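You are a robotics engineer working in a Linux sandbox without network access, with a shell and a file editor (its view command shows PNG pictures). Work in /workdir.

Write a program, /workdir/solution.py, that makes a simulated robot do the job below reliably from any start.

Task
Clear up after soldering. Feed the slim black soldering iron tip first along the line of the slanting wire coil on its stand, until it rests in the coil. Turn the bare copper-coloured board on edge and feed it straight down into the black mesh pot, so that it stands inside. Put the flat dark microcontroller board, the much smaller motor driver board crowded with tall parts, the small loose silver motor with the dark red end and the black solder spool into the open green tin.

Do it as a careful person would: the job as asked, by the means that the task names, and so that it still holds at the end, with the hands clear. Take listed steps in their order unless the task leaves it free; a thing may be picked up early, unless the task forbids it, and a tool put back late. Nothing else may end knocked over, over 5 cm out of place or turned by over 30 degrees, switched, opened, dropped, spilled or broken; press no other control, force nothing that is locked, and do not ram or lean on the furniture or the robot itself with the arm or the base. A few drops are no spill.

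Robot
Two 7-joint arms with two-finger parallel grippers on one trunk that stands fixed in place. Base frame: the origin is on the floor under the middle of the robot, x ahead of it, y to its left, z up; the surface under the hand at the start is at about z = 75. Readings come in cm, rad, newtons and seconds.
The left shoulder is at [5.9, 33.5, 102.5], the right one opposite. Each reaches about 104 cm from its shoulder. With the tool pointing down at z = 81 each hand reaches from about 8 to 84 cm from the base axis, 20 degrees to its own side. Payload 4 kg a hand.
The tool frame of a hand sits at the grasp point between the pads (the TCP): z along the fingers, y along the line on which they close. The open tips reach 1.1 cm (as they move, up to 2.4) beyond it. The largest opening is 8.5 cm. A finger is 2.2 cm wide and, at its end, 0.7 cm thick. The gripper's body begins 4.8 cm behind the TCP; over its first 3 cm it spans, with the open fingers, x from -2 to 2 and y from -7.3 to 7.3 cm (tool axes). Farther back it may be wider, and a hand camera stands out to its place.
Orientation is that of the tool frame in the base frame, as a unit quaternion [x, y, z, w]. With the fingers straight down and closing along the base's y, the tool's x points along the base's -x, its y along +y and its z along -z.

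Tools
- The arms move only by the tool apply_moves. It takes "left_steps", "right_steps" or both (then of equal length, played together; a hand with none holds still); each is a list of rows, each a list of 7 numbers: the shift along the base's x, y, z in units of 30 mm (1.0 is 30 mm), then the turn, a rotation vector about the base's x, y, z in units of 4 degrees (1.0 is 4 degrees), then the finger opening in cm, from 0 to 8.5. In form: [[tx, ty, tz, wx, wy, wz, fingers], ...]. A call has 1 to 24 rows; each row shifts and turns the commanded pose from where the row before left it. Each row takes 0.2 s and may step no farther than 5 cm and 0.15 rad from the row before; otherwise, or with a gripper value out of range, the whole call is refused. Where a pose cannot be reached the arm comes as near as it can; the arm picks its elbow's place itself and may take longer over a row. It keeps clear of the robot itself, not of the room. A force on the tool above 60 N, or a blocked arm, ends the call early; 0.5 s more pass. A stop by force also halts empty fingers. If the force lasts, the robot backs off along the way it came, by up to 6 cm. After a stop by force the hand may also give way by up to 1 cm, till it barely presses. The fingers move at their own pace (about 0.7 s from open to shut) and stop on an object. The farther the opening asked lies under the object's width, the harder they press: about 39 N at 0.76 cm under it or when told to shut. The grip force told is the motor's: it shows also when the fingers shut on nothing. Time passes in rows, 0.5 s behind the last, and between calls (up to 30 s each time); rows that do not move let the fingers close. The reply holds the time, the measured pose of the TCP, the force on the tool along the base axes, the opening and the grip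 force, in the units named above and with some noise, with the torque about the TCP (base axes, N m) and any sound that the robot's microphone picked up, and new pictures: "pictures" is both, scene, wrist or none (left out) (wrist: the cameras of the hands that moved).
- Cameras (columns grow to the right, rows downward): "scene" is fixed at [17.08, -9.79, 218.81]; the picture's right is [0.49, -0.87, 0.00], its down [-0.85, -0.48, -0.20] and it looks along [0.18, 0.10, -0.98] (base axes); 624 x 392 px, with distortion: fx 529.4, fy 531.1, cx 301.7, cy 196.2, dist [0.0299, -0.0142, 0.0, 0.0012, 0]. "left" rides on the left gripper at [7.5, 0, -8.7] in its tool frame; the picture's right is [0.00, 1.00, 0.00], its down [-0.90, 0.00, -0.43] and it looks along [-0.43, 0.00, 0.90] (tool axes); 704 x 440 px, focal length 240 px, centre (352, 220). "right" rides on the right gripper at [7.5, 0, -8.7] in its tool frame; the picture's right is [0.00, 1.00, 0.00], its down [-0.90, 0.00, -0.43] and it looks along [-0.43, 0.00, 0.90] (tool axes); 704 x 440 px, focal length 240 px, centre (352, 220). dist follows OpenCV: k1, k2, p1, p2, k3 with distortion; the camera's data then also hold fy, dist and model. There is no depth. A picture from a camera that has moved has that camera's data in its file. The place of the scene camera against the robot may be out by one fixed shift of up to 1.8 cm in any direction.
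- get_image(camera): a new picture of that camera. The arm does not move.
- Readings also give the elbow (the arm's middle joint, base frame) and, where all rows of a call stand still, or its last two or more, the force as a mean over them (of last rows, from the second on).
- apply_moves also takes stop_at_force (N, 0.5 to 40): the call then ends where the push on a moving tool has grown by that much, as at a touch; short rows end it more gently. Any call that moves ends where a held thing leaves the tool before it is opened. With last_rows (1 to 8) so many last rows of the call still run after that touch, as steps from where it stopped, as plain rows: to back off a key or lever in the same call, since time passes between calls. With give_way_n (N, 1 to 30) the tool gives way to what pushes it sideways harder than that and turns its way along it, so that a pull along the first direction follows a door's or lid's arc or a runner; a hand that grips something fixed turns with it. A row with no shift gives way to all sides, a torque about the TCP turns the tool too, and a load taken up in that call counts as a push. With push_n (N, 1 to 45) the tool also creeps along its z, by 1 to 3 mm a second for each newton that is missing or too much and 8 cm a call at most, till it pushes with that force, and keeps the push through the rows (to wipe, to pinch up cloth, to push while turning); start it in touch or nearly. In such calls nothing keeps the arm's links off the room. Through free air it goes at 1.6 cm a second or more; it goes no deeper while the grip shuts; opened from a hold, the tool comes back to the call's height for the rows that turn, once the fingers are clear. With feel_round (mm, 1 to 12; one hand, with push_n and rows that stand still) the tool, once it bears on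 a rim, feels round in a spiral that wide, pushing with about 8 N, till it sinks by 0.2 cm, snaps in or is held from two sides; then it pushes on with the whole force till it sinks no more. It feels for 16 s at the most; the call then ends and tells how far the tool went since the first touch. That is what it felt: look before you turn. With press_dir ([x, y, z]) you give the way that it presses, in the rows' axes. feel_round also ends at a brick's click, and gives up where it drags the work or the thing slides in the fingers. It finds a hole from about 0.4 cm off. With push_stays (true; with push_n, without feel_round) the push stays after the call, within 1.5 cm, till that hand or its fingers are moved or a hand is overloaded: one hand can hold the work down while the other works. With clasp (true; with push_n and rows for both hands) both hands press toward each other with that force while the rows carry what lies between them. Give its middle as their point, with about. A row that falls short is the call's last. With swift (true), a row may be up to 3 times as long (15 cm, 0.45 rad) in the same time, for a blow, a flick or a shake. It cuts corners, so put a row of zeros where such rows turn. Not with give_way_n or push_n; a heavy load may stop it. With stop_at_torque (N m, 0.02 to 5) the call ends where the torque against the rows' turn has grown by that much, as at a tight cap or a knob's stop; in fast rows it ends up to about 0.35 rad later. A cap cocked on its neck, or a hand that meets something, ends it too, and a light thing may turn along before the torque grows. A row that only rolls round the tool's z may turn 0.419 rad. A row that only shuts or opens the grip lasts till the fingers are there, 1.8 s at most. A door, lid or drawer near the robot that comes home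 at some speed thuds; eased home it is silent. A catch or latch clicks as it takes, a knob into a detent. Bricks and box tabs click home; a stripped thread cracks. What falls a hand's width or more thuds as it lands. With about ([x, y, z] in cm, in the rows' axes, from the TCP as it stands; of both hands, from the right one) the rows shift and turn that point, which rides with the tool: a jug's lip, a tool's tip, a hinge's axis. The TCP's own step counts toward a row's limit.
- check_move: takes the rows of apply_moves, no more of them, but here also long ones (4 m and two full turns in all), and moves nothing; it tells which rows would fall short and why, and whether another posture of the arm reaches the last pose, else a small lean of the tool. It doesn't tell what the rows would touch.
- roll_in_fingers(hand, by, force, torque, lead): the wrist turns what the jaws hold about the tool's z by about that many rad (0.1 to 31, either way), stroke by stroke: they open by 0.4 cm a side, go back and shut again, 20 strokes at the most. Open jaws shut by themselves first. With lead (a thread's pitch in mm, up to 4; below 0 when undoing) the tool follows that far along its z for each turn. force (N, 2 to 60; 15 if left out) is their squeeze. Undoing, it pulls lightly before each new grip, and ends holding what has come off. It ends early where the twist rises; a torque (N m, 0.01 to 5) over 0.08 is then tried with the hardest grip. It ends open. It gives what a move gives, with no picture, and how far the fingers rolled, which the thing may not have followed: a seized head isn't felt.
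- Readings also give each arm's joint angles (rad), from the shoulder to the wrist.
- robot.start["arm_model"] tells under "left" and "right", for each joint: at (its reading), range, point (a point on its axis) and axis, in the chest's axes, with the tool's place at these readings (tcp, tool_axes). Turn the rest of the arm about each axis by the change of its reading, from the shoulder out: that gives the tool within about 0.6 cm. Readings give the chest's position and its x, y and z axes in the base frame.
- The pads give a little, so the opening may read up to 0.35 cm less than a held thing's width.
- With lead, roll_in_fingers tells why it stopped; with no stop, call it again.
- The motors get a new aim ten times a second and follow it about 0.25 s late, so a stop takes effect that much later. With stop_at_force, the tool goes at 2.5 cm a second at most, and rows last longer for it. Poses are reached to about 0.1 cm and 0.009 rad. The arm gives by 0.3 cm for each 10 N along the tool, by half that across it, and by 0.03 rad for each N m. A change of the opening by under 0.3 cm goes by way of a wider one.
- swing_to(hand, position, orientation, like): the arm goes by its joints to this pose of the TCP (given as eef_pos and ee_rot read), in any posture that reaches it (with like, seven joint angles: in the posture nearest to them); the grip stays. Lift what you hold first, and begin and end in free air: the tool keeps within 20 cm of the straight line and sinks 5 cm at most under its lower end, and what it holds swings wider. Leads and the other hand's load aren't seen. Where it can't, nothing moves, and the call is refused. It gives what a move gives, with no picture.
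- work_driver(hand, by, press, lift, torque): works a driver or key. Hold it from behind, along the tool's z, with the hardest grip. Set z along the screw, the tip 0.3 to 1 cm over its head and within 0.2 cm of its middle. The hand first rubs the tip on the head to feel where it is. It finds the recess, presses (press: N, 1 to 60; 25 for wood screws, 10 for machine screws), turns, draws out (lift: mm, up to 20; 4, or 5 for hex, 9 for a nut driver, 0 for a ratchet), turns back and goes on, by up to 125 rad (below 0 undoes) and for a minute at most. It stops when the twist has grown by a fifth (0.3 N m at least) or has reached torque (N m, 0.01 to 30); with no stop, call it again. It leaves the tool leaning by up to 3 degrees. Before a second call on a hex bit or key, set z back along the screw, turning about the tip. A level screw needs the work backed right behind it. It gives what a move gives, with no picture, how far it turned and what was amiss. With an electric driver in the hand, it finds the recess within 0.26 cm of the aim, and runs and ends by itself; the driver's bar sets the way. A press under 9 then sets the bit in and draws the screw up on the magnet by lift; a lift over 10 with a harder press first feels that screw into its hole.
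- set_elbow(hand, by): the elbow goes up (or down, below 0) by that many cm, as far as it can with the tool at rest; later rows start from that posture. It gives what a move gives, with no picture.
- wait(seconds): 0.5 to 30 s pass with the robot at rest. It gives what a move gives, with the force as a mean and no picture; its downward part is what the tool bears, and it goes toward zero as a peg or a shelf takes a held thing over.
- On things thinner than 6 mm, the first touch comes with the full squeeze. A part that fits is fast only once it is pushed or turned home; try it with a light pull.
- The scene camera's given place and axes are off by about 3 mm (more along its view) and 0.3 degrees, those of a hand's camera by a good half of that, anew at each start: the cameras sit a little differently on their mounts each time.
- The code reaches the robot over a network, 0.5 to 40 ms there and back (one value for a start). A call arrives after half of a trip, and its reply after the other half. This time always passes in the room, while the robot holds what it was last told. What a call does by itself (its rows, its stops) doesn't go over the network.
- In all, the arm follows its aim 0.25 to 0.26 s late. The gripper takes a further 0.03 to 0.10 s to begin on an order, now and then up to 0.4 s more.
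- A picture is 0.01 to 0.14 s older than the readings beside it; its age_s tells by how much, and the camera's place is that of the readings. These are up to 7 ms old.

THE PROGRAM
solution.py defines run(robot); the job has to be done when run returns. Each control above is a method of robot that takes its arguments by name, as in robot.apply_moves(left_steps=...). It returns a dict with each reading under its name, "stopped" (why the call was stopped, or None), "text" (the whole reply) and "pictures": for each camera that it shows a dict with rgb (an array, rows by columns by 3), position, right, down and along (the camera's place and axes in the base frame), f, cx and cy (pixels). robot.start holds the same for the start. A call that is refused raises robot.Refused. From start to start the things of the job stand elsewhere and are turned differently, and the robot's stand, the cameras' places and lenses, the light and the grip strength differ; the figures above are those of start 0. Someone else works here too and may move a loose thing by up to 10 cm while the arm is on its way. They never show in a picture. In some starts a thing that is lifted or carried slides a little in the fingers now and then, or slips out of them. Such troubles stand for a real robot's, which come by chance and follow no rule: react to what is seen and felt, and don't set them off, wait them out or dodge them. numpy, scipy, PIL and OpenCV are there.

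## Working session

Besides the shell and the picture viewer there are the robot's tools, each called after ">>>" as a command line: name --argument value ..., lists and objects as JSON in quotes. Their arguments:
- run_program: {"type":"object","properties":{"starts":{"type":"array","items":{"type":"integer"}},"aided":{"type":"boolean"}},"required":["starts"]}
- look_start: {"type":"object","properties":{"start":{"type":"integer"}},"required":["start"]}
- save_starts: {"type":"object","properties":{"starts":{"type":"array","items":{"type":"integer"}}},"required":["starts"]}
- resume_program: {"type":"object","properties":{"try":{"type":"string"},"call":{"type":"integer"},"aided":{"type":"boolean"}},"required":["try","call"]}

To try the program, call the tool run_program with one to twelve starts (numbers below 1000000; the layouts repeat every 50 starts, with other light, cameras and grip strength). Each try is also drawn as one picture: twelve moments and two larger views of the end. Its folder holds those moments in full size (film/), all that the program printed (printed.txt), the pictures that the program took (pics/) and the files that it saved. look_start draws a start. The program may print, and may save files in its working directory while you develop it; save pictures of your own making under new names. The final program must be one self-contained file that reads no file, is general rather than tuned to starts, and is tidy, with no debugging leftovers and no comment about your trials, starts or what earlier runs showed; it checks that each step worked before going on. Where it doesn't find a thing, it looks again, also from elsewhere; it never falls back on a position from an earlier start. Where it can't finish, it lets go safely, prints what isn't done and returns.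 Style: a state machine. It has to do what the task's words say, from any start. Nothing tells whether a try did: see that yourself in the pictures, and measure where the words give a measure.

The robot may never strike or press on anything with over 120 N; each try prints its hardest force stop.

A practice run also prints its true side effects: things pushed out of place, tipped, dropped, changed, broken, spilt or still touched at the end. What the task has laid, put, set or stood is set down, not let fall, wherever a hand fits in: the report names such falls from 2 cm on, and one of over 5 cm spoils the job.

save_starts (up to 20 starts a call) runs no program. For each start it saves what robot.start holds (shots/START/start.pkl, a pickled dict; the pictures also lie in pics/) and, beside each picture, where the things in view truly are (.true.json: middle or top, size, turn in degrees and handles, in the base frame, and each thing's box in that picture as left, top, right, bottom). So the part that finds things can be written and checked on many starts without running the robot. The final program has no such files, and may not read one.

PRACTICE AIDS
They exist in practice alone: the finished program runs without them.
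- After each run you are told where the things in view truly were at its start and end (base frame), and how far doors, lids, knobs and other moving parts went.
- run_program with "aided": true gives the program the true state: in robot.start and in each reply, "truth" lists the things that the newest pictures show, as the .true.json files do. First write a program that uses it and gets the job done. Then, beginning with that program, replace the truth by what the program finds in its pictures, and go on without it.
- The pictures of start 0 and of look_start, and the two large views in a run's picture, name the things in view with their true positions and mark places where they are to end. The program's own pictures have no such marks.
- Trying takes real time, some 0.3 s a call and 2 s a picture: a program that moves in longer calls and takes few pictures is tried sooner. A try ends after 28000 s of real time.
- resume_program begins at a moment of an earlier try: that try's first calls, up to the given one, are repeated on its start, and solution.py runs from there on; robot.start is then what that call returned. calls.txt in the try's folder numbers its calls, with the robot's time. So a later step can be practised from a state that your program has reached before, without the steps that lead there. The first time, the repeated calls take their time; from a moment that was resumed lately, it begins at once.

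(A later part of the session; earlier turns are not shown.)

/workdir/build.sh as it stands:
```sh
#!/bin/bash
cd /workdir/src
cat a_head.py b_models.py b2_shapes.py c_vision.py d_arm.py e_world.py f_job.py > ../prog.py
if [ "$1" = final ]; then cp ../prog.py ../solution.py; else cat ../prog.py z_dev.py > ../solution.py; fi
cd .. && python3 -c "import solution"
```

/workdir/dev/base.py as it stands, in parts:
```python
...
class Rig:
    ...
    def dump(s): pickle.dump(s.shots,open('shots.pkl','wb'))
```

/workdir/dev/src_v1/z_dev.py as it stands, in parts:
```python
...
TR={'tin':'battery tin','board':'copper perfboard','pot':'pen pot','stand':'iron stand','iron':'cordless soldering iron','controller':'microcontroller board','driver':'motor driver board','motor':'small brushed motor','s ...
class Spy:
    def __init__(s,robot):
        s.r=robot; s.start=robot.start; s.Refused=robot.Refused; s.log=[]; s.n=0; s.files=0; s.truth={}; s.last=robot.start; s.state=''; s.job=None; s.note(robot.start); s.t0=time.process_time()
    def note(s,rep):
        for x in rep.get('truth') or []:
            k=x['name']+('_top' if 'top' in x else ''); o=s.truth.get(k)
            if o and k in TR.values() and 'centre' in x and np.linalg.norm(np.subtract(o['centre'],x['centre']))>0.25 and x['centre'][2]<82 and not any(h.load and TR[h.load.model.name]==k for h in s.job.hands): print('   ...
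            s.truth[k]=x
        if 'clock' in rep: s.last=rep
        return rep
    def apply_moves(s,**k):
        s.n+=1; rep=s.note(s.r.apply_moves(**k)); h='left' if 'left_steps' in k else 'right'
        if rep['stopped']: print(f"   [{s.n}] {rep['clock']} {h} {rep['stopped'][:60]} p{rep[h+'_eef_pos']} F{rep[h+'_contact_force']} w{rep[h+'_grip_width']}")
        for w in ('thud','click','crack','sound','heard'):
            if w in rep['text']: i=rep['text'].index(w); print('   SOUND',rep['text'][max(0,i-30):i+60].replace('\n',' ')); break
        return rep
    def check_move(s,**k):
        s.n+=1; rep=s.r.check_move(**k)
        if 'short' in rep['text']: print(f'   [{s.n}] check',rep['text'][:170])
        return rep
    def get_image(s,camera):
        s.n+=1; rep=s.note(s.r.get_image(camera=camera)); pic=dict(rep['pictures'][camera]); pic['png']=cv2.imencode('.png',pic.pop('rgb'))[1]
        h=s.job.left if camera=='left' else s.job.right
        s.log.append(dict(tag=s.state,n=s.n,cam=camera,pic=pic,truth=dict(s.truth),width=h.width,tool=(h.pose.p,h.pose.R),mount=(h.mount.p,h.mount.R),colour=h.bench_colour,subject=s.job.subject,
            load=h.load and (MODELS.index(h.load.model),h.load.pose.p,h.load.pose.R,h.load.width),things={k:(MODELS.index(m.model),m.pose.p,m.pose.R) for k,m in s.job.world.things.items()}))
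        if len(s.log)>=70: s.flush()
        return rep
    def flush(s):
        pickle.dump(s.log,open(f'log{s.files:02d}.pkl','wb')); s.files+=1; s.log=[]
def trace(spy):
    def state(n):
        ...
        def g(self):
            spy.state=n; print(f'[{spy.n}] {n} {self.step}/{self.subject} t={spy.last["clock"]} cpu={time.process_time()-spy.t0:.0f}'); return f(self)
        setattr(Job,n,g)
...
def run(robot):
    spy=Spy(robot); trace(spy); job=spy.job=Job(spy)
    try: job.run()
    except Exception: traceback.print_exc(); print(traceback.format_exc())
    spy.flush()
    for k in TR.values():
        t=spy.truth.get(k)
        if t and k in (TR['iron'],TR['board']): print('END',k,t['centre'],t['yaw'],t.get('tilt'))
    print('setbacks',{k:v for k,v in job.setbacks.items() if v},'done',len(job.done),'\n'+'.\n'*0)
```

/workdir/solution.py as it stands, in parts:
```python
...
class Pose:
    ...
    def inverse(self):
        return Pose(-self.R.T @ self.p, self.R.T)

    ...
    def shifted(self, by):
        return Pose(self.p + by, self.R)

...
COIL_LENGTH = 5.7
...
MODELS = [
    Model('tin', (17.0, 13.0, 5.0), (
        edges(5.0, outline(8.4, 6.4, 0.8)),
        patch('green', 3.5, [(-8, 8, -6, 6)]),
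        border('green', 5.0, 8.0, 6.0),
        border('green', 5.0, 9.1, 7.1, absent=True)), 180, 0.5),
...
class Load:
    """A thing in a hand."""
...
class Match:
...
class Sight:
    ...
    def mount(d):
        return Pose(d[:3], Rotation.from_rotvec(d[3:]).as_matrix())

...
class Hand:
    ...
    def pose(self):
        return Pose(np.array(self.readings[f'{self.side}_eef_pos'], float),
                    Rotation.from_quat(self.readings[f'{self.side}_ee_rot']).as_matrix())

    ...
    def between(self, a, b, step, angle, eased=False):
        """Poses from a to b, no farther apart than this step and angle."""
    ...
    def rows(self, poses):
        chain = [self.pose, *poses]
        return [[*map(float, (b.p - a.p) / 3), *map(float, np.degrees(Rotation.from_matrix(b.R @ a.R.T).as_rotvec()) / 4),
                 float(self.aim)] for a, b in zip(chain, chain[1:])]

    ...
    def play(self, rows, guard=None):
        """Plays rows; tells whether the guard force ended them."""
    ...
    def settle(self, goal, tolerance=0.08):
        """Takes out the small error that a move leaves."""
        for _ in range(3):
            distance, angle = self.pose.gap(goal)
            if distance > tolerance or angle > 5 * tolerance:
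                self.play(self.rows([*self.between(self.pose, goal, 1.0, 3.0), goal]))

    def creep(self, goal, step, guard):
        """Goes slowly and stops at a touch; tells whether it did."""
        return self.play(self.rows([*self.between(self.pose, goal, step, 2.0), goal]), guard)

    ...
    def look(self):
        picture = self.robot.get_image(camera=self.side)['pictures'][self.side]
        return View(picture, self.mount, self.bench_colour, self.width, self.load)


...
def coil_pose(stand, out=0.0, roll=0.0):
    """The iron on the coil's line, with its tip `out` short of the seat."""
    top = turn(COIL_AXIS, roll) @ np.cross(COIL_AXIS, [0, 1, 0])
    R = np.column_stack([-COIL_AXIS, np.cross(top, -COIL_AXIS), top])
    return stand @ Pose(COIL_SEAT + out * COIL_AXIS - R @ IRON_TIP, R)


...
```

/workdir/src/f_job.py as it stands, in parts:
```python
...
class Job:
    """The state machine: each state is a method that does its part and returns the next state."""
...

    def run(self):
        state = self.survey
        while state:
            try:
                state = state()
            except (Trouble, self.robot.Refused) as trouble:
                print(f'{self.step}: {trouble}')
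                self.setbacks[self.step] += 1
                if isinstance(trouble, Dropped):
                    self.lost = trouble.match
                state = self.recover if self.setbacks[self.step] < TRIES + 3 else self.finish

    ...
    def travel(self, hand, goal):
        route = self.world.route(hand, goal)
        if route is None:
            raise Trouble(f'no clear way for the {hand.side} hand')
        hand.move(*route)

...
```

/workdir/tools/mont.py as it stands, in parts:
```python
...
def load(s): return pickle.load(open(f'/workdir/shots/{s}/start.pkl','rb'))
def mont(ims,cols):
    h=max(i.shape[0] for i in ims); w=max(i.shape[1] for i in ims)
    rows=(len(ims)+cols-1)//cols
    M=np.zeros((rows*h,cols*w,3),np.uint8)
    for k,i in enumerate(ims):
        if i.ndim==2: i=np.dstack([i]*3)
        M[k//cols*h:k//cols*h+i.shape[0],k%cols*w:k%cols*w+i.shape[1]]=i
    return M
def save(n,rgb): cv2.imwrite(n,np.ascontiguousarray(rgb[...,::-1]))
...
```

View /workdir/runs/015_start0/film.png

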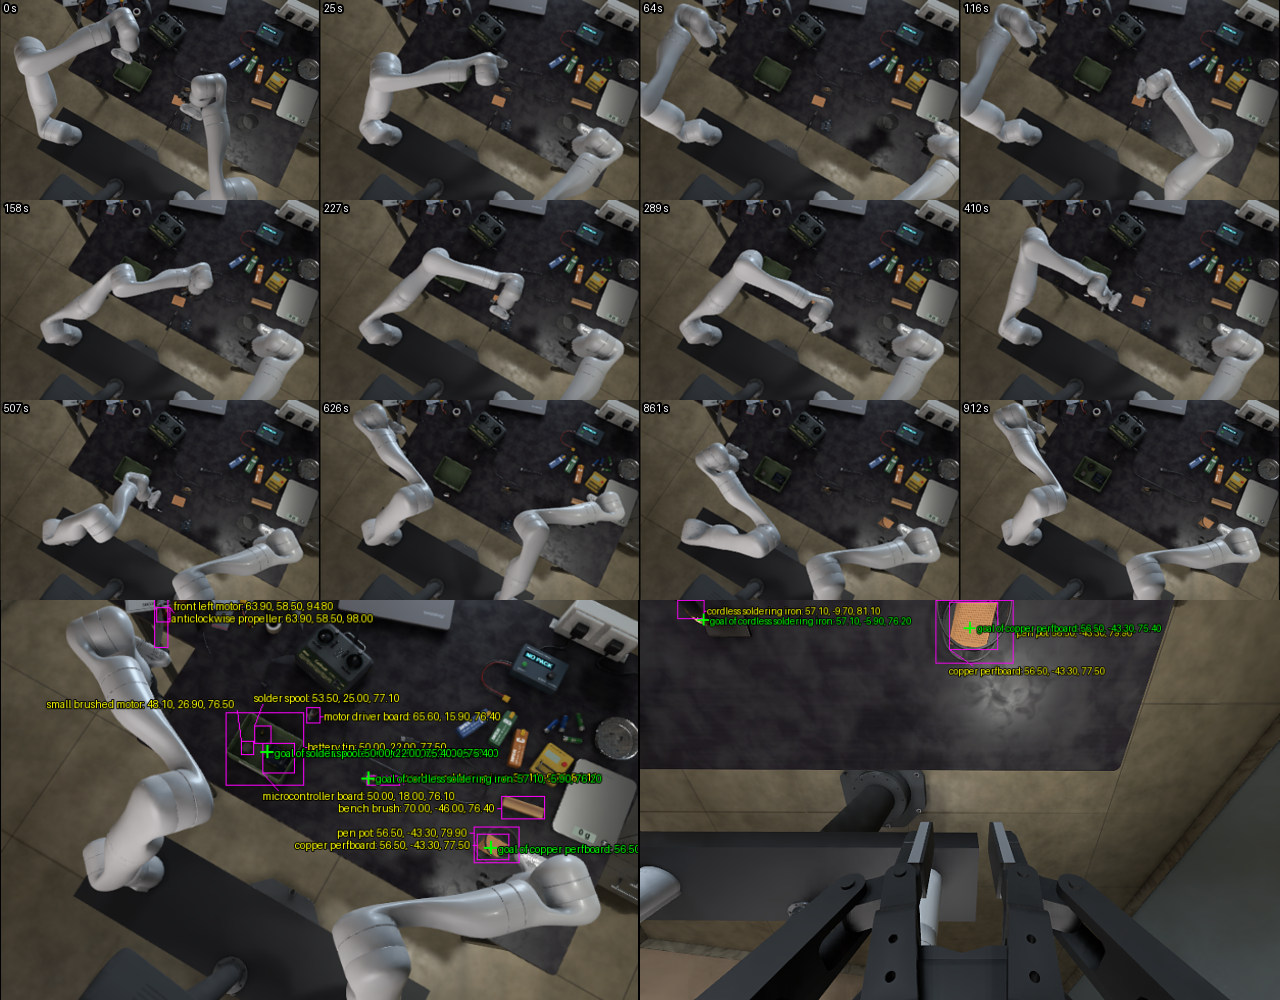

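```bash
cd /workdir; grep -v "recover\|take_part spool\|no grasp has room" runs/015_start2/printed.txt | cut -c1-170 | awk '!/check left/ || c++<6' | head -150; ls -la runs/015_start2 | head -20
```

```text
[0] survey survey/None t=0.0 cpu=0
   survey tin#0 0.85 seen 1.00 [46.59 22.65 75.  ] 130 err [-0.21  0.35] -0.0
   survey pot#2 0.58 seen 0.99 [ 39.14 -47.17  75.  ] 1 err [0.04 0.43] -0.3
   survey stand#3 0.66 seen 1.00 [57.  -7.5 75. ] -90 err [0.  0.5] 0.0
   survey board#1 0.96 seen 1.00 [ 52.73 -23.69  75.  ] 73 err [0.03 0.41] 0.6
   survey iron#4 0.55 seen 1.00 [38.67 -8.39 75.  ] -0 err [-0.13  0.41] -0.3
   survey motor#7 0.81 seen 0.99 [40.43 49.43 75.  ] -20 err [0.13 0.13] -1.4
   survey spool#8 0.81 seen 1.00 [53.57 52.56 75.  ] 2 err [0.07 0.26] 0.1
   survey controller#5 0.45 seen 1.00 [46.38 -0.36 75.  ] -122 err [-0.02  0.34] 0.6
   survey driver#6 0.58 seen 0.99 [ 81.44 -36.98  75.  ] -2 err [ 24.64 -40.78] -170.0
   clutter 4998 spots 322
   mount right [ 0.13 -0.    0.07] [-0.13  0.33 -0.12]
   mount left [0.06 0.02 0.05] [-0.06  0.6  -0.84]
[98] take_iron iron/iron t=132.5 cpu=103
   [107] spot r2.5 v3 stand#3 0.85 seen 0.99 [56.99 -7.91 75.  ] -89 err [-0.01  0.09] 0.8
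   [110] spot r2.5 v1 iron#4 0.83 seen 0.97 [38.79 -8.77 75.  ] 1 err [-0.01  0.03] 1.1
   [112] spot r2.5 v1 iron#4 0.66 seen 0.95 [38.75 -9.13 75.  ] 5 err [-0.05 -0.33] 4.7
   [115] spot r2.5 v1 iron#4 0.76 seen 0.97 [38.77 -8.77 75.  ] 1 err [-0.03  0.03] 0.8
   [117] spot r2.5 v1 iron#4 0.81 seen 0.96 [38.79 -8.73 75.  ] 1 err [-0.01  0.07] 0.6
   [125] 181.7 left stopped in row 8 (left hand): the force on the tool changed  p[37.38, -8.76, 77.52] F[0.1, -0.2, 0.0] w2.77
   [126] fingers left 0.40 w1.16 g30.9 F[-0.3, -1.5, 1.8] p[37.38 -8.78 77.57] z[ 0.17  0.01 -0.99] az1
[127] feed_iron iron/iron t=184.7 cpu=108
   [135] 200.4 left stopped in row 22 (left hand): the force on the tool changed p[57.09, -10.45, 86.02] F[0.1, 0.2, -0.1] w1.16
   [143] spot r2.5 v2 None
   [143] spot r14 v2 stand#3 0.35 seen 0.85 [57.42  2.31 75.  ] -40 err [ 0.42 10.21] 49.5
   [149] spot r2.5 v2 stand#3 0.15 seen 0.51 [56.46  3.22 75.  ] -19 err [-0.54 11.12] 70.7
   [149] spot r14 v2 stand#3 0.58 seen 0.92 [57.2 -7.7 75. ] -86 err [0.2 0.2] 3.9
   [155] spot r2.5 v2 None
   [155] spot r14 v2 stand#3 0.38 seen 0.90 [57.42  2.22 75.  ] -42 err [ 0.42 10.12] 48.0
   [161] spot r2.5 v2 stand#3 0.15 seen 0.85 [56.35  4.45 75.  ] 44 err [-0.65 12.35] 133.7
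   [161] spot r14 v2 stand#3 0.57 seen 0.92 [57.25 -8.04 75.  ] -88 err [ 0.25 -0.14] 2.5
iron: the stand is not to be pinned down
   [168] 254.7 left stopped in row 9 (left hand): the force on the tool changed  p[40.78, -14.68, 77.59] F[-0.7, -0.7, 0.7] w1.16
   [169] fingers left 1.76 w1.71 g0.1 F[0.0, -0.3, 0.2] p[ 40.78 -14.68  77.59] z[ 0.15  0.09 -0.99] az30
[170] take_iron iron/iron t=258.5 cpu=114
   [179] spot r2.5 v3 stand#3 0.85 seen 0.99 [57.01 -7.82 75.  ] -89 err [0.01 0.08] 0.9
   [182] spot r2.5 v1 iron#4 0.73 seen 0.97 [ 42.02 -14.06  75.  ] 33 err [ 0.02 -0.06] 1.6
   [184] spot r2.5 v1 iron#4 0.52 seen 0.95 [ 42.06 -13.87  75.  ] -150 err [0.06 0.13] 179.1
   [188] spot r2.5 v1 iron#4 0.55 seen 0.97 [ 42.03 -14.03  75.  ] 32 err [ 0.03 -0.03] 0.9
   [192] spot r2.5 v1 iron#4 0.71 seen 0.97 [ 42.03 -14.07  75.  ] 32 err [ 0.03 -0.07] 1.3
   [194] spot r2.5 v1 iron#4 0.67 seen 0.95 [ 41.83 -13.73  75.  ] 28 err [-0.17  0.27] -3.0
   [197] spot r2.5 v1 iron#4 0.72 seen 0.97 [ 42.04 -14.06  75.  ] 32 err [ 0.04 -0.06] 1.2
   [200] spot r2.5 v1 iron#4 0.67 seen 0.97 [ 41.81 -13.69  75.  ] 28 err [-0.19  0.31] -3.0
iron: the iron does not stay put
[200] take_iron iron/iron t=300.4 cpu=124
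   [209] spot r2.5 v3 stand#3 0.85 seen 0.99 [57.   -7.82 75.  ] -89 err [-0.    0.08] 0.9
   [212] spot r2.5 v1 iron#4 0.73 seen 0.97 [ 42.01 -14.03  75.  ] 32 err [ 0.01 -0.03] 1.3
   [215] spot r2.5 v1 iron#4 0.67 seen 0.97 [ 41.82 -13.71  75.  ] 28 err [-0.18  0.29] -3.0
   [218] spot r2.5 v1 iron#4 0.73 seen 0.97 [ 42.02 -14.06  75.  ] 32 err [ 0.02 -0.06] 1.1
   [221] spot r2.5 v1 iron#4 0.70 seen 0.97 [ 42.07 -14.03  75.  ] 32 err [ 0.07 -0.03] 1.4
   [223] spot r2.5 v1 iron#4 0.68 seen 0.95 [ 41.84 -13.72  75.  ] 28 err [-0.16  0.28] -3.0
   [226] spot r2.5 v1 iron#4 0.52 seen 0.97 [ 42.19 -13.82  75.  ] -150 err [0.19 0.18] 178.9
iron: the iron does not stay put
[226] take_iron iron/iron t=324.9 cpu=132
   [235] spot r2.5 v3 stand#3 0.85 seen 0.99 [57.01 -7.81 75.  ] -89 err [0.01 0.09] 0.7
   [239] spot r2.5 v1 iron#4 0.54 seen 0.97 [ 42.1  -13.99  75.  ] 32 err [0.1  0.01] 1.1
   [243] spot r2.5 v1 iron#4 0.54 seen 0.97 [ 42.31 -13.9   75.  ] 32 err [0.31 0.1 ] 1.2
   [245] spot r2.5 v1 iron#4 0.52 seen 0.95 [ 42.13 -13.85  75.  ] -150 err [0.13 0.15] 179.0
   [249] spot r2.5 v1 iron#4 0.54 seen 0.97 [ 42.05 -14.02  75.  ] 32 err [ 0.05 -0.02] 1.1
   [253] spot r2.5 v1 iron#4 0.70 seen 0.97 [ 42.04 -14.06  75.  ] 32 err [ 0.04 -0.06] 1.3
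   [255] spot r2.5 v1 iron#4 0.68 seen 0.95 [ 41.83 -13.7   75.  ] 28 err [-0.17  0.3 ] -3.1
   [258] spot r2.5 v1 iron#4 0.50 seen 0.97 [ 42.17 -13.84  75.  ] -150 err [0.17 0.16] 178.6
iron: the iron does not stay put
[258] take_iron iron/iron t=382.8 cpu=141
   [267] spot r2.5 v3 stand#3 0.84 seen 0.99 [57.   -7.81 75.  ] -89 err [0.   0.09] 0.8
   [271] spot r2.5 v1 iron#4 0.53 seen 0.97 [ 42.07 -14.    75.  ] 32 err [0.07 0.  ] 1.0
   [275] spot r2.5 v1 iron#4 0.50 seen 0.97 [ 42.2  -13.84  75.  ] -150 err [0.2  0.16] 178.8
   [279] spot r2.5 v1 iron#4 0.52 seen 0.97 [ 42.06 -14.01  75.  ] 32 err [ 0.06 -0.01] 1.1
   [283] spot r2.5 v1 iron#4 0.68 seen 0.97 [ 41.84 -13.71  75.  ] 28 err [-0.16  0.29] -3.1
   [286] spot r2.5 v1 iron#4 0.74 seen 0.97 [ 42.04 -14.08  75.  ] 32 err [ 0.04 -0.08] 1.3
iron: the iron does not stay put
[286] take_iron iron/iron t=436.9 cpu=148
   [295] spot r2.5 v3 stand#3 0.84 seen 0.99 [57.   -7.85 75.  ] -89 err [0.   0.05] 1.1
   [298] spot r2.5 v1 iron#4 0.67 seen 0.97 [ 41.82 -13.71  75.  ] 28 err [-0.18  0.29] -3.1
   [301] spot r2.5 v1 iron#4 0.72 seen 0.97 [ 42.05 -14.04  75.  ] 32 err [ 0.05 -0.04] 1.3
   [304] spot r2.5 v1 iron#4 0.70 seen 0.97 [ 42.03 -14.07  75.  ] 32 err [ 0.03 -0.07] 1.1
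   [306] spot r2.5 v1 iron#4 0.67 seen 0.96 [ 41.82 -13.7   75.  ] 28 err [-0.18  0.3 ] -2.8
   [309] spot r2.5 v1 iron#4 0.52 seen 0.97 [ 42.14 -13.81  75.  ] -150 err [0.14 0.19] 178.9
   [313] spot r2.5 v1 iron#4 0.57 seen 0.97 [ 42.06 -13.99  75.  ] 32 err [0.06 0.01] 1.2
iron: the iron does not stay put
[313] take_iron iron/iron t=468.7 cpu=156
   [322] spot r2.5 v3 stand#3 0.85 seen 0.99 [57.   -7.85 75.  ] -89 err [-0.    0.05] 1.0
   [325] spot r2.5 v1 iron#4 0.62 seen 0.97 [ 42.16 -14.27  75.  ] 35 err [ 0.16 -0.27] 4.0
   [327] spot r2.5 v1 iron#4 0.48 seen 0.95 [ 41.98 -13.85  75.  ] -150 err [-0.02  0.15] 179.2
   [331] spot r2.5 v1 iron#4 0.64 seen 0.97 [ 42.05 -13.96  75.  ] 32 err [0.05 0.04] 1.4
   [335] spot r2.5 v1 iron#4 0.65 seen 0.97 [ 41.81 -13.74  75.  ] 28 err [-0.19  0.26] -3.0
   [338] spot r2.5 v1 iron#4 0.67 seen 0.97 [ 41.83 -13.73  75.  ] 28 err [-0.17  0.27] -3.0
   [340] spot r2.5 v1 iron#4 0.72 seen 0.92 [ 42.08 -14.09  75.  ] 33 err [ 0.08 -0.09] 2.3
   [343] spot r2.5 v1 iron#4 0.67 seen 0.97 [ 41.82 -13.71  75.  ] 28 err [-0.18  0.29] -2.9
iron: the iron does not stay put
[343] take_board board/board t=511.1 cpu=164
   [346] spot r2.5 v1 board#1 0.99 seen 0.97 [ 52.69 -24.18  75.  ] 73 err [-0.01 -0.08] 1.2
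   TRUTH copper perfboard [52.7, -24.1, 75.1] -> [52.1, -24.3, 75.1] -107.0 0
   TRUTH copper perfboard [52.1, -24.3, 75.1] -> [51.7, -24.4, 75.1] -107.0 0
   [348] spot r2.5 v1 board#1 0.99 seen 0.97 [ 52.12 -24.36  75.  ] 73 err [0.42 0.04] 0.4
   TRUTH copper perfboard [51.7, -24.4, 75.1] -> [43.3, -27.2, 75.1] -107.0 0
   [351] spot r2.5 v1 board#1 0.07 seen 0.89 [ 49.83 -25.88  75.  ] 139 err [6.53 1.32] 65.8
   [351] spot r14 v1 None
   [367] spot r3 v2 board#1 0.99 seen 0.99 [ 43.27 -27.1   75.  ] 73 err [-0.03  0.1 ] 0.5
   [372] spot r2.5 v1 board#1 0.99 seen 0.97 [ 43.32 -27.2   75.  ] 74 err [0.02 0.  ] 1.3
   [374] spot r2.5 v1 board#1 0.99 seen 0.97 [ 43.31 -27.22  75.  ] 74 err [ 0.01 -0.02] 1.3
   [379] 553.4 left stopped in row 12 (left hand): the force on the tool changed p[43.7, -27.32, 77.19] F[-0.1, -1.1, 1.2] w5.71
   TRUTH copper perfboard [43.3, -27.2, 75.1] -> [43.6, -26.4, 75.1] -107.0 0
   [380] 555.4 left stopped in row 3 (left hand): the held thing left the tool;  p[43.61, -27.36, 77.59] F[-0.5, 0.7, 1.6] w4.25
board: the left arm was stopped
[381] take_board board/board t=557.1 cpu=168
   [384] spot r2.5 v1 board#1 0.99 seen 0.97 [ 43.55 -26.45  75.  ] 73 err [-0.05 -0.05] 0.4
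   [387] spot r2.5 v1 board#1 0.99 seen 0.97 [ 43.55 -26.46  75.  ] 73 err [-0.05 -0.06] 0.4
   [389] spot r2.5 v1 board#1 0.99 seen 0.97 [ 43.57 -26.46  75.  ] 74 err [-0.03 -0.06] 0.5
   [397] 570.8 left stopped in row 10 (left hand): the force on the tool changed p[43.95, -26.63, 77.2] F[0.0, 0.6, 1.0] w5.74
   [398] fingers left 4.20 w4.94 g41.3 F[-0.4, 0.7, 3.5] p[ 43.97 -26.65  77.38] z[ 0.33 -0.1  -0.94] az-16
[399] hand_over board/board t=574.1 cpu=169
   [405] in_grip 0.94 moved [ 0.42  0.   -0.85] 17.5
   [412] fingers right 0.00 w0.19 g36.8 F[0.0, -3.1, 0.4] p[ 44.14 -29.91  83.74] z[-0.    0.92 -0.39] az-0
   [413] fingers left 6.44 w6.52 g0.0 F[0.1, 0.3, 0.4] p[ 44.17 -24.77  83.86] z[ 0.   -0.86 -0.5 ] az-90
[418] feed_board board/board t=606.5 cpu=173
   [421] spot r2.5 v1 pot#2 0.59 seen 0.80 [ 39.19 -47.54  75.  ] 0 err [0.09 0.06] 0.3
   [424] 621.7 right stopped in row 20 (right hand): the force on the tool change p[39.22, -47.54, 83.21] F[-0.3, 0.5, 0.2] w0.17
   [425] fingers right 0.67 w0.78 g0.1 F[0.2, -0.6, -1.0] p[ 39.18 -47.51  83.19] z[ 0.    0.01 -1.  ] az0
   TRUTH copper perfboard [39.3, -47.3, 78.7] -> [39.1, -47.6, 77.5] -177.0 37
[426] check_board board/board t=626.1 cpu=174
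[427] take_part controller/controller t=626.1 cpu=174
   [432] spot r2.5 v1 controller#5 0.63 seen 0.97 [46.4  -0.75 75.  ] -122 err [-0.   -0.05] 0.7
   [434] spot r2.5 v1 controller#5 0.60 seen 0.96 [46.46 -0.67 75.  ] -123 err [0.06 0.03] 0.4
   [440] fingers left 4.80 w5.56 g42.3 F[-0.6, 0.1, 3.1] p[46.73 -0.78 77.24] z[ 0.  0. -1.] az-32
[441] place_part controller/controller t=644.6 cpu=175
   [444] in_place tin True
   [448] 655.1 left stopped in row 8 (left hand): the force on the tool changed  p[49.6, 18.84, 77.66] F[0.9, -0.7, 0.8] w5.56
   [449] fingers left 6.16 w6.18 g0.0 F[0.6, -0.1, -1.2] p[49.6  18.83 77.66] z[ 0. -0. -1.] az-49
[450] check_part controller/controller t=659.2 cpu=176
   [453] spot r2.5 v1 tin#0 0.92 seen 0.95 [46.64 22.31 75.  ] 131 err [-0.16  0.01] 0.9
   [453] spot r2.5 v1 controller#5 0.57 seen 0.97 [49.45 19.11 75.4 ] -138 err [0.05 0.11] 1.5
[453] take_part driver/driver t=660.6 cpu=177
   [458] spot r2.5 v1 driver#6 0.47 seen 0.97 [ 80.49 -37.65  75.  ] 15 err [ 23.69 -41.45] -153.2
driver: the driver has gone where the right hand cannot take it
[458] take_part motor/motor t=668.2 cpu=178
   [463] spot r2.5 v1 motor#7 0.84 seen 0.97 [40.35 49.24 75.  ] -17 err [ 0.05 -0.06] 1.6
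   [465] spot r2.5 v1 motor#7 0.76 seen 0.96 [40.37 49.23 75.  ] -17 err [ 0.07 -0.07] 2.4
   [470] fingers left 1.60 w2.41 g42.5 F[-0.5, 0.3, 0.3] p[40.31 49.24 77.64] z[-0.   -0.01 -1.  ] az73
[471] place_part motor/motor t=688.3 cpu=180
   [475] in_place tin True
   [477] 701.3 left stopped in row 10 (left hand): the force on the tool changed p[42.32, 25.72, 78.05] F[-0.7, 0.2, 0.8] w2.41
   TRUTH small brushed motor [42.4, 25.7, 76.6] -> [42.1, 25.4, 76.5] -139.0 22
   [478] fingers left 3.01 w2.98 g0.1 F[0.0, 0.6, 0.0] p[42.32 25.71 78.04] z[-0.    0.01 -1.  ] az-49
[479] check_part motor/motor t=705.1 cpu=181
   [482] spot r2.5 v1 tin#0 0.91 seen 0.92 [46.71 22.43 75.  ] 131 err [-0.09  0.13] 0.9
   [482] spot r2.5 v1 motor#7 0.57 seen 0.97 [42.09 25.49 75.4 ] -140 err [-0.01 -0.01] -0.8
   [483] check left hand would fall short: row 4, 5 (row 4: joint 6, 7 at its end (1 is at the shoulder); short by 9.4 cm and 0.698 rad; another posture of the arm reache
   [484] check left hand would fall short: row 5, 6 (row 5: joint 6, 7 at its end (1 is at the shoulder); short by 8.3 cm and 0.681 rad; another posture of the arm reache
   [485] check left hand would fall short: row 4, 5, 6 (row 4: joint 6, 7 at its end (1 is at the shoulder); short by 1.2 cm and 0.105 rad; another posture of the arm rea
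total 50772
drwxr-xr-x  4 agent agent     4096 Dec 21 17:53 .
drwxr-xr-x 24 agent agent     4096 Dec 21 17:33 ..
-rw-r--r--  1 agent agent    11536 Jan  1  1970 calls.txt
-rw-r--r--  1 agent agent   125305 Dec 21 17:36 clutter.pkl
drwxr-xr-x  2 agent agent     4096 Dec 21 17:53 film
-rw-r--r--  1 agent agent  1544567 Jan  1  1970 film.png
-rw-r--r--  1 agent agent 25461147 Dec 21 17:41 log00.pkl
-rw-r--r--  1 agent agent 24693615 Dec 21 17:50 log01.pkl
-rw-r--r--  1 agent agent        5 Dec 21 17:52 log02.pkl
drwxr-xr-x  2 agent agent    12288 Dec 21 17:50 pics
-rw-r--r--  1 agent agent    17621 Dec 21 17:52 printed.txt
-rw-r--r--  1 agent agent    88308 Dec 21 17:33 solution.py
```

```bash
cd /workdir && python3 - <<'E'
from tools.ed import *
sub('z_dev.py','''            spy.state=n; print(''','''            spy.snaps[spy.n]=(n,snapshot(self)); spy.state=n; print(''')
sub('z_dev.py','s.log=[]; s.n=0;','s.log=[]; s.snaps={}; s.n=RESUME[0] if RESUME else 0;')
sub('z_dev.py','class Spy:','''RESUME=None
def pm(m): return m and (MODELS.index(m.model),m.pose.p,m.pose.R)
def snapshot(j):
    return dict(things={k:pm(m) for k,m in j.world.things.items()},clutter=j.world.clutter,spots=j.world.free_spots,done=set(j.done),step=j.step,subject=j.subject,hand=j.hand.side,
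      hands={h.side:dict(mount=(h.mount.p,h.mount.R),colour=h.bench_colour,aim=h.aim,load=h.load and (*pm(h.load),h.load.width)) for h in j.hands})
def restore(j,s):
    j.world.things={k:Match(MODELS[v[0]],Pose(v[1],v[2]),1.0) for k,v in s['things'].items()}; j.world.clutter=s['clutter']; j.world.free_spots=s['spots']
    j.done=s['done']; j.step=s['step']; j.subject=s['subject']; j.hand=getattr(j,s['hand'])
    for h in j.hands:
        d=s['hands'][h.side]; h.mount=Pose(*d['mount']); h.bench_colour=d['colour']; h.aim=d['aim']; l=d['load']; h.load=l and Load(MODELS[l[0]],Pose(l[1],l[2]),l[3])
class Spy:''')
sub('z_dev.py','''    try: job.run()
''','''    try:
        if RESUME:
            restore(job,pickle.loads(RESUME[2])); job.run(getattr(job,RESUME[1]))
        else: job.run()
''')
sub('z_dev.py','    spy.flush()\n    for k','    spy.flush(); pickle.dump(spy.snaps,open("snaps.pkl","wb"))\n    for k')
sub('f_job.py','''    def run(self):
        state = self.survey
''','''    def run(self, state=None):
        state = state or self.survey
''')
E
cat > tools/res.py <<'E'
# python3 -m tools.res RUN CALL [STATE] [EXTRA.py]: build solution.py for resuming
import sys,pickle,os,glob,subprocess,numpy as np
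run,call=sys.argv[1],int(sys.argv[2]); state=sys.argv[3] if len(sys.argv)>3 and sys.argv[3]!='-' else None
if os.path.exists(run+'/snaps.pkl'):
    n,s=pickle.load(open(run+'/snaps.pkl','rb'))[call]; state=state or n
else:
    L=[e for f in sorted(glob.glob(run+'/log*.pkl')) for e in pickle.load(open(f,'rb'))]
    e=[x for x in L if x['n']>call][0]; cl,sp=pickle.load(open(run+'/clutter.pkl','rb')); hands={}
    for side in('left','right'):
        x=[x for x in L if x['cam']==side][-1]; ld=e['load'] if e['cam']==side else None
        hands[side]=dict(mount=x['mount'],colour=x['colour'],load=ld,aim=max(0,ld[3]-1.2) if ld else 3.0)
    s=dict(things=e['things'],clutter=cl,spots=sp,done=set(),step=e['subject'],subject=e['subject'],hand=e['cam'],hands=hands)
s['clutter']=s['clutter'].astype(np.float16)
subprocess.run('./build.sh',check=True)
with open('solution.py','a') as f:
    f.write(f'\nRESUME=({call},{state!r},{pickle.dumps(s)!r})\n')
    for x in sys.argv[4:]: f.write(open(x).read())
print('resume',run,call,state)
E
sed -i "s/j.world.clutter=s\['clutter'\]/j.world.clutter=s['clutter'].astype(float)/" src/z_dev.py
cat > dev/x_coil.py <<'E'
def x(self):
    hand=self.left; stand=self.world.things['stand'].pose; print('stand',stand.p,stand.yaw,'load',hand.load.pose.p)
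    def tool(out,a=0,b=0):
        c=coil_pose(stand,out,0); return c.shifted(c.R[:,1]*a+c.R[:,2]*b)@hand.load.pose.inverse()
    self.travel(hand,tool(COIL_LENGTH+2)); hand.settle(tool(COIL_LENGTH+1.2),0.05); hand.look()
    hand.creep(tool(3.8),0.2,2.0)
    for b in (0,0.15,-0.15,0.3,-0.3):
        o=''
        for a in (0,0.15,0.3,-0.15,-0.3):
            hand.play(hand.rows([tool(3.7,a,b)]*2)); hand.settle(tool(3.7,a,b),0.04)
            hand.creep(tool(2.0,a,b),0.15,2.0)
            d=(hand.pose.p-tool(0).p)@coil_pose(stand,0,0).R
            o+=f' | {d[1]:.2f},{d[2]:.2f}: {-d[0]:.2f}'
            hand.play(hand.rows(hand.between(hand.pose,tool(3.7,a,b),0.6,3)))
        print('ROW',o)
    hand.look()
    return None
Job.x=x
E
python3 -m tools.res runs/015_start2 127 x dev/x_coil.py; sed -n 125,130p runs/015_start2/calls.txt
```

```text
resume runs/015_start2 127 x
125 181.7 s apply_moves
126 183.2 s apply_moves
127 184.7 s apply_moves
128 185.1 s check_move
129 190.5 s apply_moves
130 192.6 s apply_moves
```

>>> resume_program --try "runs/015_start2" --call 127 --aided true

```text
start 2: the program ran to its end; ended at 367 s after 150 calls; force stops 0; side effects: soldering iron is still touched; picture: runs/016_start2/film.png
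truly, at the start (base frame, cm): cordless soldering iron middle [38.8, -8.8, 75.6], turned -90.0 degrees; iron stand coil top [57.0, -6.0, 76.2], turned -90.0 degrees; copper perfboard middle [52.7, -24.1, 75.1], turned -108.0 degrees; pen pot top [39.1, -47.6, 75.4], turned 168.0 degrees; microcontroller board middle [46.4, -0.7, 75.7], turned -123.0 degrees; battery tin top [46.8, 22.3, 75.4], turned 130.0 degrees; motor driver board middle [56.8, 3.8, 76.4], turned 168.0 degrees; small brushed motor middle [40.3, 49.3, 76.2], turned -19.0 degrees; solder spool middle [53.5, 52.3, 76.7], turned -167.0 degrees; iron stand middle [57.0, -8.0, 78.2], turned -90.0 degrees; battery tin middle [46.8, 22.3, 77.5], turned 130.0 degrees; anticlockwise propeller middle [63.9, 58.5, 98.0], turned -90.0 degrees; front left motor middle [63.9, 58.5, 94.8], turned to 0.0 degrees (shut 0.0, open 360.0); data cable middle [67.6, -16.2, 75.3]; clockwise propeller middle [84.1, 33.4, 98.0], turned -90.0 degrees; pen pot middle [39.1, -47.6, 79.9], turned 168.0 degrees
truly, at the end (base frame, cm): cordless soldering iron middle [57.3, -12.0, 84.1], turned 18.0 degrees; iron stand coil top [57.0, -6.0, 76.2], turned -89.0 degrees; copper perfboard middle [52.7, -24.1, 75.1], turned -108.0 degrees; pen pot top [39.1, -47.6, 75.4], turned 168.0 degrees; microcontroller board middle [46.4, -0.7, 75.7], turned -123.0 degrees; motor driver board middle [56.8, 3.8, 76.4], turned 168.0 degrees; small brushed motor middle [40.3, 49.3, 76.2], turned -19.0 degrees; solder spool middle [53.5, 52.3, 76.7], turned -167.0 degrees; iron stand middle [57.1, -8.0, 78.2], turned -89.0 degrees; data cable middle [67.6, -16.2, 75.3]; usb plug middle [72.3, -11.2, 75.4], turned 17.0 degrees; round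 data plug middle [74.2, 8.2, 77.1], turned -14.0 degrees; pen pot middle [39.1, -47.6, 79.9], turned 168.0 degrees; battery pack middle [85.0, -24.5, 76.4], turned -26.0 degrees; roll gimbal middle [82.8, 12.5, 79.8], turned to -0.0 degrees (shut 0.0, open 24.0); battery tin middle [46.8, 22.3, 77.5], turned 130.0 degrees
truly, parts that move: front left motor turns from 0 (shut) to 360 (open) degrees: 0 at the start, 0 to 0 on the way, 0 at the end; pitch stick turns from 0 (shut) to 24 (open) degrees: 0 at the start, 0 to 0 on the way, 0 at the end; roll gimbal turns from 0 (shut) to 24 (open) degrees: -0 at the start, -0 to -0 on the way, -0 at the end; front right motor turns from 0 (shut) to 360 (open) degrees: -0 at the start, -0 to -0 on the way, -0 at the end; throttle stick turns from -24 (shut) to 24 (open) degrees: -24 at the start, -24 to -24 on the way, -24 at the end; right channel knob turns from 0 (shut) to 270 (open) degrees: 0 at the start, 0 to 0 on the way, 0 at the end; sprung minus contact slides from 0 (shut) to 5 (open) mm: -0 at the start, -0 to -0 on the way, -0 at the end; kitchen scale tare button slides from 0 (shut) to 2 (open) mm: -0 at the start, -0 to -0 on the way, -0 at the end
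 [200] 278.8 left stopped in row 9 (left hand): the force on the tool changed  p[57.06, -10.43, 85.71] F[-0.6, -0.7, 1.1] w1.15
   [206] 285.7 left stopped in row 9 (left hand): the force on the tool changed  p[56.78, -10.47, 85.71] F[-0.5, -0.7, 1.1] w1.15
   [212] 292.5 left stopped in row 9 (left hand): the force on the tool changed  p[56.77, -10.54, 85.72] F[-0.4, -0.3, 1.0] w1.15
   [216] 297.6 left stopped in row 9 (left hand): the force on the tool changed  p[57.22, -10.51, 85.74] F[0.1, 0.6, 0.7] w1.15
   [219] 301.7 left stopped in row 9 (left hand): the force on the tool changed  p[57.37, -10.53, 85.7] F[-0.3, 0.3, 1.0] w1.15
ROW  | -0.03,-0.13: 2.71 | 0.25,-0.16: 2.73 | 0.26,-0.21: 2.78 | -0.19,-0.18: 2.78 | -0.34,-0.22: 2.76
   [225] 308.5 left stopped in row 8 (left hand): the force on the tool changed  p[57.11, -10.11, 86.01] F[0.4, 0.5, -1.0] w1.15
   [230] 314.5 left stopped in row 9 (left hand): the force on the tool changed  p[56.89, -10.19, 85.94] F[1.0, -0.9, 1.3] w1.15
   [236] 321.5 left stopped in row 10 (left hand): the force on the tool changed p[56.78, -10.01, 86.01] F[-0.9, 1.1, 0.5] w1.15
   [242] 328.4 left stopped in row 9 (left hand): the force on the tool changed  p[57.2, -10.1, 85.91] F[-0.4, 0.0, 0.6] w1.15
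   TRUTH iron stand [57.0, -7.5, 78.2] -> [57.0, -7.2, 78.2] -89.0 0
   [248] 335.5 left stopped in row 10 (left hand): the force on the tool changed p[57.33, -10.06, 85.9] F[0.7, 0.1, -0.9] w1.15
ROW  | -0.08,0.31: 2.77 | 0.14,0.20: 2.76 | 0.25,0.39: 2.71 | -0.17,0.26: 2.69 | -0.30,0.28: 2.66
   TRUTH iron stand [57.0, -7.2, 78.2] -> [57.0, -7.6, 78.2] -89.0 0
   [252] 340.6 left stopped in row 10 (left hand): the force on the tool changed p[57.02, -10.61, 85.66] F[-0.2, 0.4, 0.6] w1.15
   [257] 346.4 left stopped in row 8 (left hand): the force on the tool changed  p[56.78, -10.74, 85.71] F[0.3, -1.1, 0.9] w1.15
   [263] 353.2 left stopped in row 8 (left hand): the force on the tool changed  p[56.61, -10.62, 85.77] F[0.4, -0.9, 1.3] w1.15
   [269] 359.8 left stopped in row 8 (left hand): the force on the tool changed  p[57.21, -10.74, 85.74] F[-0.2, -0.6, 0.5] w1.15
   [275] 366.2 left stopped in row 7 (left hand): the force on the tool changed  p[57.51, -10.66, 85.83] F[0.2, -0.1, 0.0] w1.15
ROW  | 0.01,-0.30: 2.77 | 0.26,-0.38: 2.88 | 0.43,-0.24: 2.86 | -0.17,-0.36: 2.91 | -0.47,-0.25: 2.94
END copper perfboard [52.7, -24.1, 75.1] -108.0 0
END cordless soldering iron [57.3, -12.0, 84.1] 18.0 35
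setbacks {} done 0
```

```bash
cd /workdir; head -40 runs/016_start2/printed.txt | cut -c1-170; cat tools/dat.py; cat tools/eye.py; ls runs/016_start2/film dev
```

```text
stand [56.98932372 -7.91280136 75.        ] -89.18264497562541 load [ 9.47569132e-01 -2.12628798e-07  2.77351337e+00]
   [140] 209.4 left stopped in row 8 (left hand): the force on the tool changed  p[57.12, -10.44, 86.01] F[0.1, -0.2, 0.4] w1.15
   [146] 216.2 left stopped in row 8 (left hand): the force on the tool changed  p[56.9, -10.39, 86.0] F[0.0, 0.6, -0.1] w1.15
   [152] 223.0 left stopped in row 8 (left hand): the force on the tool changed  p[56.74, -10.42, 85.92] F[-0.1, -0.2, -0.5] w1.15
   [158] 230.0 left stopped in row 8 (left hand): the force on the tool changed  p[57.1, -10.28, 85.87] F[-0.6, 0.8, 1.5] w1.15
   [164] 236.8 left stopped in row 8 (left hand): the force on the tool changed  p[57.29, -10.33, 85.83] F[0.3, 0.4, 0.4] w1.15
ROW  | -0.09,0.04: 2.96 | 0.13,0.07: 2.92 | 0.29,0.01: 2.87 | -0.07,0.09: 2.75 | -0.26,0.02: 2.75
   [170] 243.7 left stopped in row 9 (left hand): the force on the tool changed  p[57.07, -10.2, 85.92] F[-0.8, -0.7, 0.9] w1.15
   [176] 250.7 left stopped in row 10 (left hand): the force on the tool changed p[56.87, -10.18, 85.85] F[0.3, -1.2, 0.8] w1.15
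   [182] 257.7 left stopped in row 9 (left hand): the force on the tool changed  p[56.68, -10.23, 85.81] F[-0.8, -0.4, 0.6] w1.15
   [188] 264.8 left stopped in row 10 (left hand): the force on the tool changed p[57.15, -10.18, 85.83] F[0.0, 0.2, 0.5] w1.15
   [194] 271.8 left stopped in row 10 (left hand): the force on the tool changed p[57.24, -10.13, 85.82] F[0.8, -0.4, 0.7] w1.15
ROW  | -0.04,0.18: 2.75 | 0.16,0.16: 2.68 | 0.35,0.10: 2.67 | -0.12,0.15: 2.67 | -0.21,0.18: 2.63
   [200] 278.8 left stopped in row 9 (left hand): the force on the tool changed  p[57.06, -10.43, 85.71] F[-0.6, -0.7, 1.1] w1.15
   [206] 285.7 left stopped in row 9 (left hand): the force on the tool changed  p[56.78, -10.47, 85.71] F[-0.5, -0.7, 1.1] w1.15
   [212] 292.5 left stopped in row 9 (left hand): the force on the tool changed  p[56.77, -10.54, 85.72] F[-0.4, -0.3, 1.0] w1.15
   [216] 297.6 left stopped in row 9 (left hand): the force on the tool changed  p[57.22, -10.51, 85.74] F[0.1, 0.6, 0.7] w1.15
   [219] 301.7 left stopped in row 9 (left hand): the force on the tool changed  p[57.37, -10.53, 85.7] F[-0.3, 0.3, 1.0] w1.15
ROW  | -0.03,-0.13: 2.71 | 0.25,-0.16: 2.73 | 0.26,-0.21: 2.78 | -0.19,-0.18: 2.78 | -0.34,-0.22: 2.76
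   [225] 308.5 left stopped in row 8 (left hand): the force on the tool changed  p[57.11, -10.11, 86.01] F[0.4, 0.5, -1.0] w1.15
   [230] 314.5 left stopped in row 9 (left hand): the force on the tool changed  p[56.89, -10.19, 85.94] F[1.0, -0.9, 1.3] w1.15
   [236] 321.5 left stopped in row 10 (left hand): the force on the tool changed p[56.78, -10.01, 86.01] F[-0.9, 1.1, 0.5] w1.15
   [242] 328.4 left stopped in row 9 (left hand): the force on the tool changed  p[57.2, -10.1, 85.91] F[-0.4, 0.0, 0.6] w1.15
   TRUTH iron stand [57.0, -7.5, 78.2] -> [57.0, -7.2, 78.2] -89.0 0
   [248] 335.5 left stopped in row 10 (left hand): the force on the tool changed p[57.33, -10.06, 85.9] F[0.7, 0.1, -0.9] w1.15
ROW  | -0.08,0.31: 2.77 | 0.14,0.20: 2.76 | 0.25,0.39: 2.71 | -0.17,0.26: 2.69 | -0.30,0.28: 2.66
   TRUTH iron stand [57.0, -7.2, 78.2] -> [57.0, -7.6, 78.2] -89.0 0
   [252] 340.6 left stopped in row 10 (left hand): the force on the tool changed p[57.02, -10.61, 85.66] F[-0.2, 0.4, 0.6] w1.15
   [257] 346.4 left stopped in row 8 (left hand): the force on the tool changed  p[56.78, -10.74, 85.71] F[0.3, -1.1, 0.9] w1.15
   [263] 353.2 left stopped in row 8 (left hand): the force on the tool changed  p[56.61, -10.62, 85.77] F[0.4, -0.9, 1.3] w1.15
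   [269] 359.8 left stopped in row 8 (left hand): the force on the tool changed  p[57.21, -10.74, 85.74] F[-0.2, -0.6, 0.5] w1.15
   [275] 366.2 left stopped in row 7 (left hand): the force on the tool changed  p[57.51, -10.66, 85.83] F[0.2, -0.1, 0.0] w1.15
ROW  | 0.01,-0.30: 2.77 | 0.26,-0.38: 2.88 | 0.43,-0.24: 2.86 | -0.17,-0.36: 2.91 | -0.47,-0.25: 2.94
END copper perfboard [52.7, -24.1, 75.1] -108.0 0
END cordless soldering iron [57.3, -12.0, 84.1] 18.0 35
setbacks {} done 0 

import pickle,cv2,numpy as np,glob
from tools.mont import mont,save
def log(run):
    L=[]
    for f in sorted(glob.glob(f'/workdir/runs/{run}/log*.pkl')): L+=pickle.load(open(f,'rb'))
    for s in L: s['pic']['rgb']=cv2.imdecode(s['pic'].pop('png'),1)
    return L
def tag(im,t):
    im=im.copy(); cv2.putText(im,t,(4,14),0,0.45,(255,255,0)); return im
import numpy as np,time,sys,os,pickle
from tools.dat import *
from prog import *
TR={'tin':'battery tin','board':'copper perfboard','pot':'pen pot','stand':'iron stand','iron':'cordless soldering iron','controller':'microcontroller board','driver':'motor driver board','motor':'small brushed motor','spool':'solder spool'}
def tpose(T,n):
    t=T[TR[n]]; return t['centre'][0],t['centre'][1],t['yaw']+(90 if n=='iron' else 0)
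def err(m,T):
    x,y,a=tpose(T,m.model.name); return np.hypot(m.pose.p[0]-x,m.pose.p[1]-y),(wrap(m.pose.yaw-a,m.model.period) if m.model.period else 0)
I=Pose(np.zeros(3))
np.set_printoptions(precision=2,suppress=True,linewidth=200)
def load_in(s): return s['load'] and Load(MODELS[s['load'][0]],Pose(*s['load'][1:3]),s['load'][3])
def view(s,L):
    last=[x for x in L if x['cam']==s['cam']][-1]
    return View(s['pic'],Pose(*last['mount']),last['colour'],s['width'],load_in(s))
dev:
base.py
ex1.py
ex2.py
ex3.py
ex4.py
ex5.py
ex6.py
ex7.py
src_v1
x_coil.py

runs/016_start2/film:
00_0s.png
01_20s.png
02_37s.png
03_53s.png
04_71s.png
05_115s.png
06_165s.png
07_197s.png
08_231s.png
09_272s.png
10_318s.png
11_367s.png
```

```bash
cd /workdir; grep -n "stop_at_force\|guard\|sf=" dev/ex*.py | head -20; grep -l -i "coil\|iron" dev/ex*.py; sed -n 1,60p dev/ex3.py | cut -c1-200; cat tools/mont.py
```

```text
dev/ex2.py:32:        g.go('left',[48,5,75],down(90),step=0.15,stop_at_force=3); g.say('left',f'touch {w} ext {ext(w):.2f}')
dev/ex4.py:11:        r=g.go('left',at(s),R,step=0.25,stop_at_force=3,hold=0); g.say('left',s); print('   ',g.pose('left')[0]-at(s))
dev/ex5.py:7:    g.go(h,at(74.6),R,step=0.1,stop_at_force=2); g.fingers(h,4.3); g.say(h,'shut')
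dev/ex5.py:15:    g.go('right',pB,RB,step=0.5,stop_at_force=3); g.fine('right',pB,RB); g.say('right'); g.shot('right','on'); g.shot('left','on')
dev/ex5.py:22:    g.go('right',[pot[0],pot[1],82],R,step=0.15,stop_at_force=2); g.say('right'); print(T['copper perfboard'])
dev/ex6.py:11:        g.go(h,at(74.6),R,step=0.1,stop_at_force=2)
dev/ex1.py
dev/ex2.py
dev/ex3.py
dev/ex4.py
dev/ex7.py
def run(robot):
    g=Rig(robot); T=g.truth
    g.go('right',[45,-40,105],down(90))
    c=np.array([57,-8,78.4])
    g.go('left',[50,5,100],down(0))
    def view(c,R,ray,d,tag):
        p=c-R@unit(ray)*d-R@CAM; print(tag,p)
        g.go('left',[p[0],p[1],93],R); g.fine('left',p,R); g.say('left'); g.shot('left',tag); g.go('left',[p[0],p[1],93],R)
    view(c,down(90,-37),[0.1,0,1],11,'perp')
    view(c,down(0,-40),[0.15,0,1],9,'side+x')
    view(c,down(0,0),[0,0,1],12,'top')
    view(c,down(-90,-15),[-0.35,0,1],13,'mouth')
    c=np.array([38.8,-8.8,75.6])
    view(c,down(90,-20),[0.1,0,1],11,'iron side')
    view(c,down(90,0),[0.1,0,1],13,'iron top')
    R=down(0); p=c+[-1.0,0,0]; 
    g.go('left',[p[0],p[1],90],R,g=3.0); g.fine('left',[p[0],p[1],79],R); g.shot('left','pre')
    g.fine('left',[p[0],p[1],77.55],R); g.say('left'); g.fingers('left',0); g.say('left','shut'); g.shot('left','shut')
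    g.go('left',[p[0],p[1],86],R,step=2,hold=1); g.say('left','up'); g.shot('left','up')
    print(T['cordless soldering iron'])
    g.dump()
import sys,pickle,cv2,numpy as np
def load(s): return pickle.load(open(f'/workdir/shots/{s}/start.pkl','rb'))
def mont(ims,cols):
    h=max(i.shape[0] for i in ims); w=max(i.shape[1] for i in ims)
    rows=(len(ims)+cols-1)//cols
    M=np.zeros((rows*h,cols*w,3),np.uint8)
    for k,i in enumerate(ims):
        if i.ndim==2: i=np.dstack([i]*3)
        M[k//cols*h:k//cols*h+i.shape[0],k%cols*w:k%cols*w+i.shape[1]]=i
    return M
def save(n,rgb): cv2.imwrite(n,np.ascontiguousarray(rgb[...,::-1]))
if __name__=='__main__':
    ims=[]
    for s in sys.argv[2:]:
        d=load(int(s))
        for c in ['scene','right','left']:
            im=d['pictures'][c]['rgb'].copy(); cv2.putText(im,f'{s} {c}',(5,15),0,0.5,(255,255,0)); ims.append(im)
    save(sys.argv[1],mont(ims,3))
```

```bash
cd /workdir; cat > /tmp/a.py <<'E'
from tools.eye import *
ims=[]
for run in ('015_start0','015_start2'):
    L=log(run)
    for s in L:
        if s['tag']=='feed_iron' and s['n'] in (211,213,367,369,134,136,210,366,133):
            ims.append(tag(cv2.resize((255*(s['pic']['rgb'][90:330,232:472]/255)**0.6).astype(np.uint8),None,fx=2,fy=2,interpolation=cv2.INTER_CUBIC),f"{run} {s['n']}"))
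print(len(ims)); save('v/a.png',mont(ims,3))
E
python3 -c "exec(open('/tmp/a.py').read())"
```

```text
6
```

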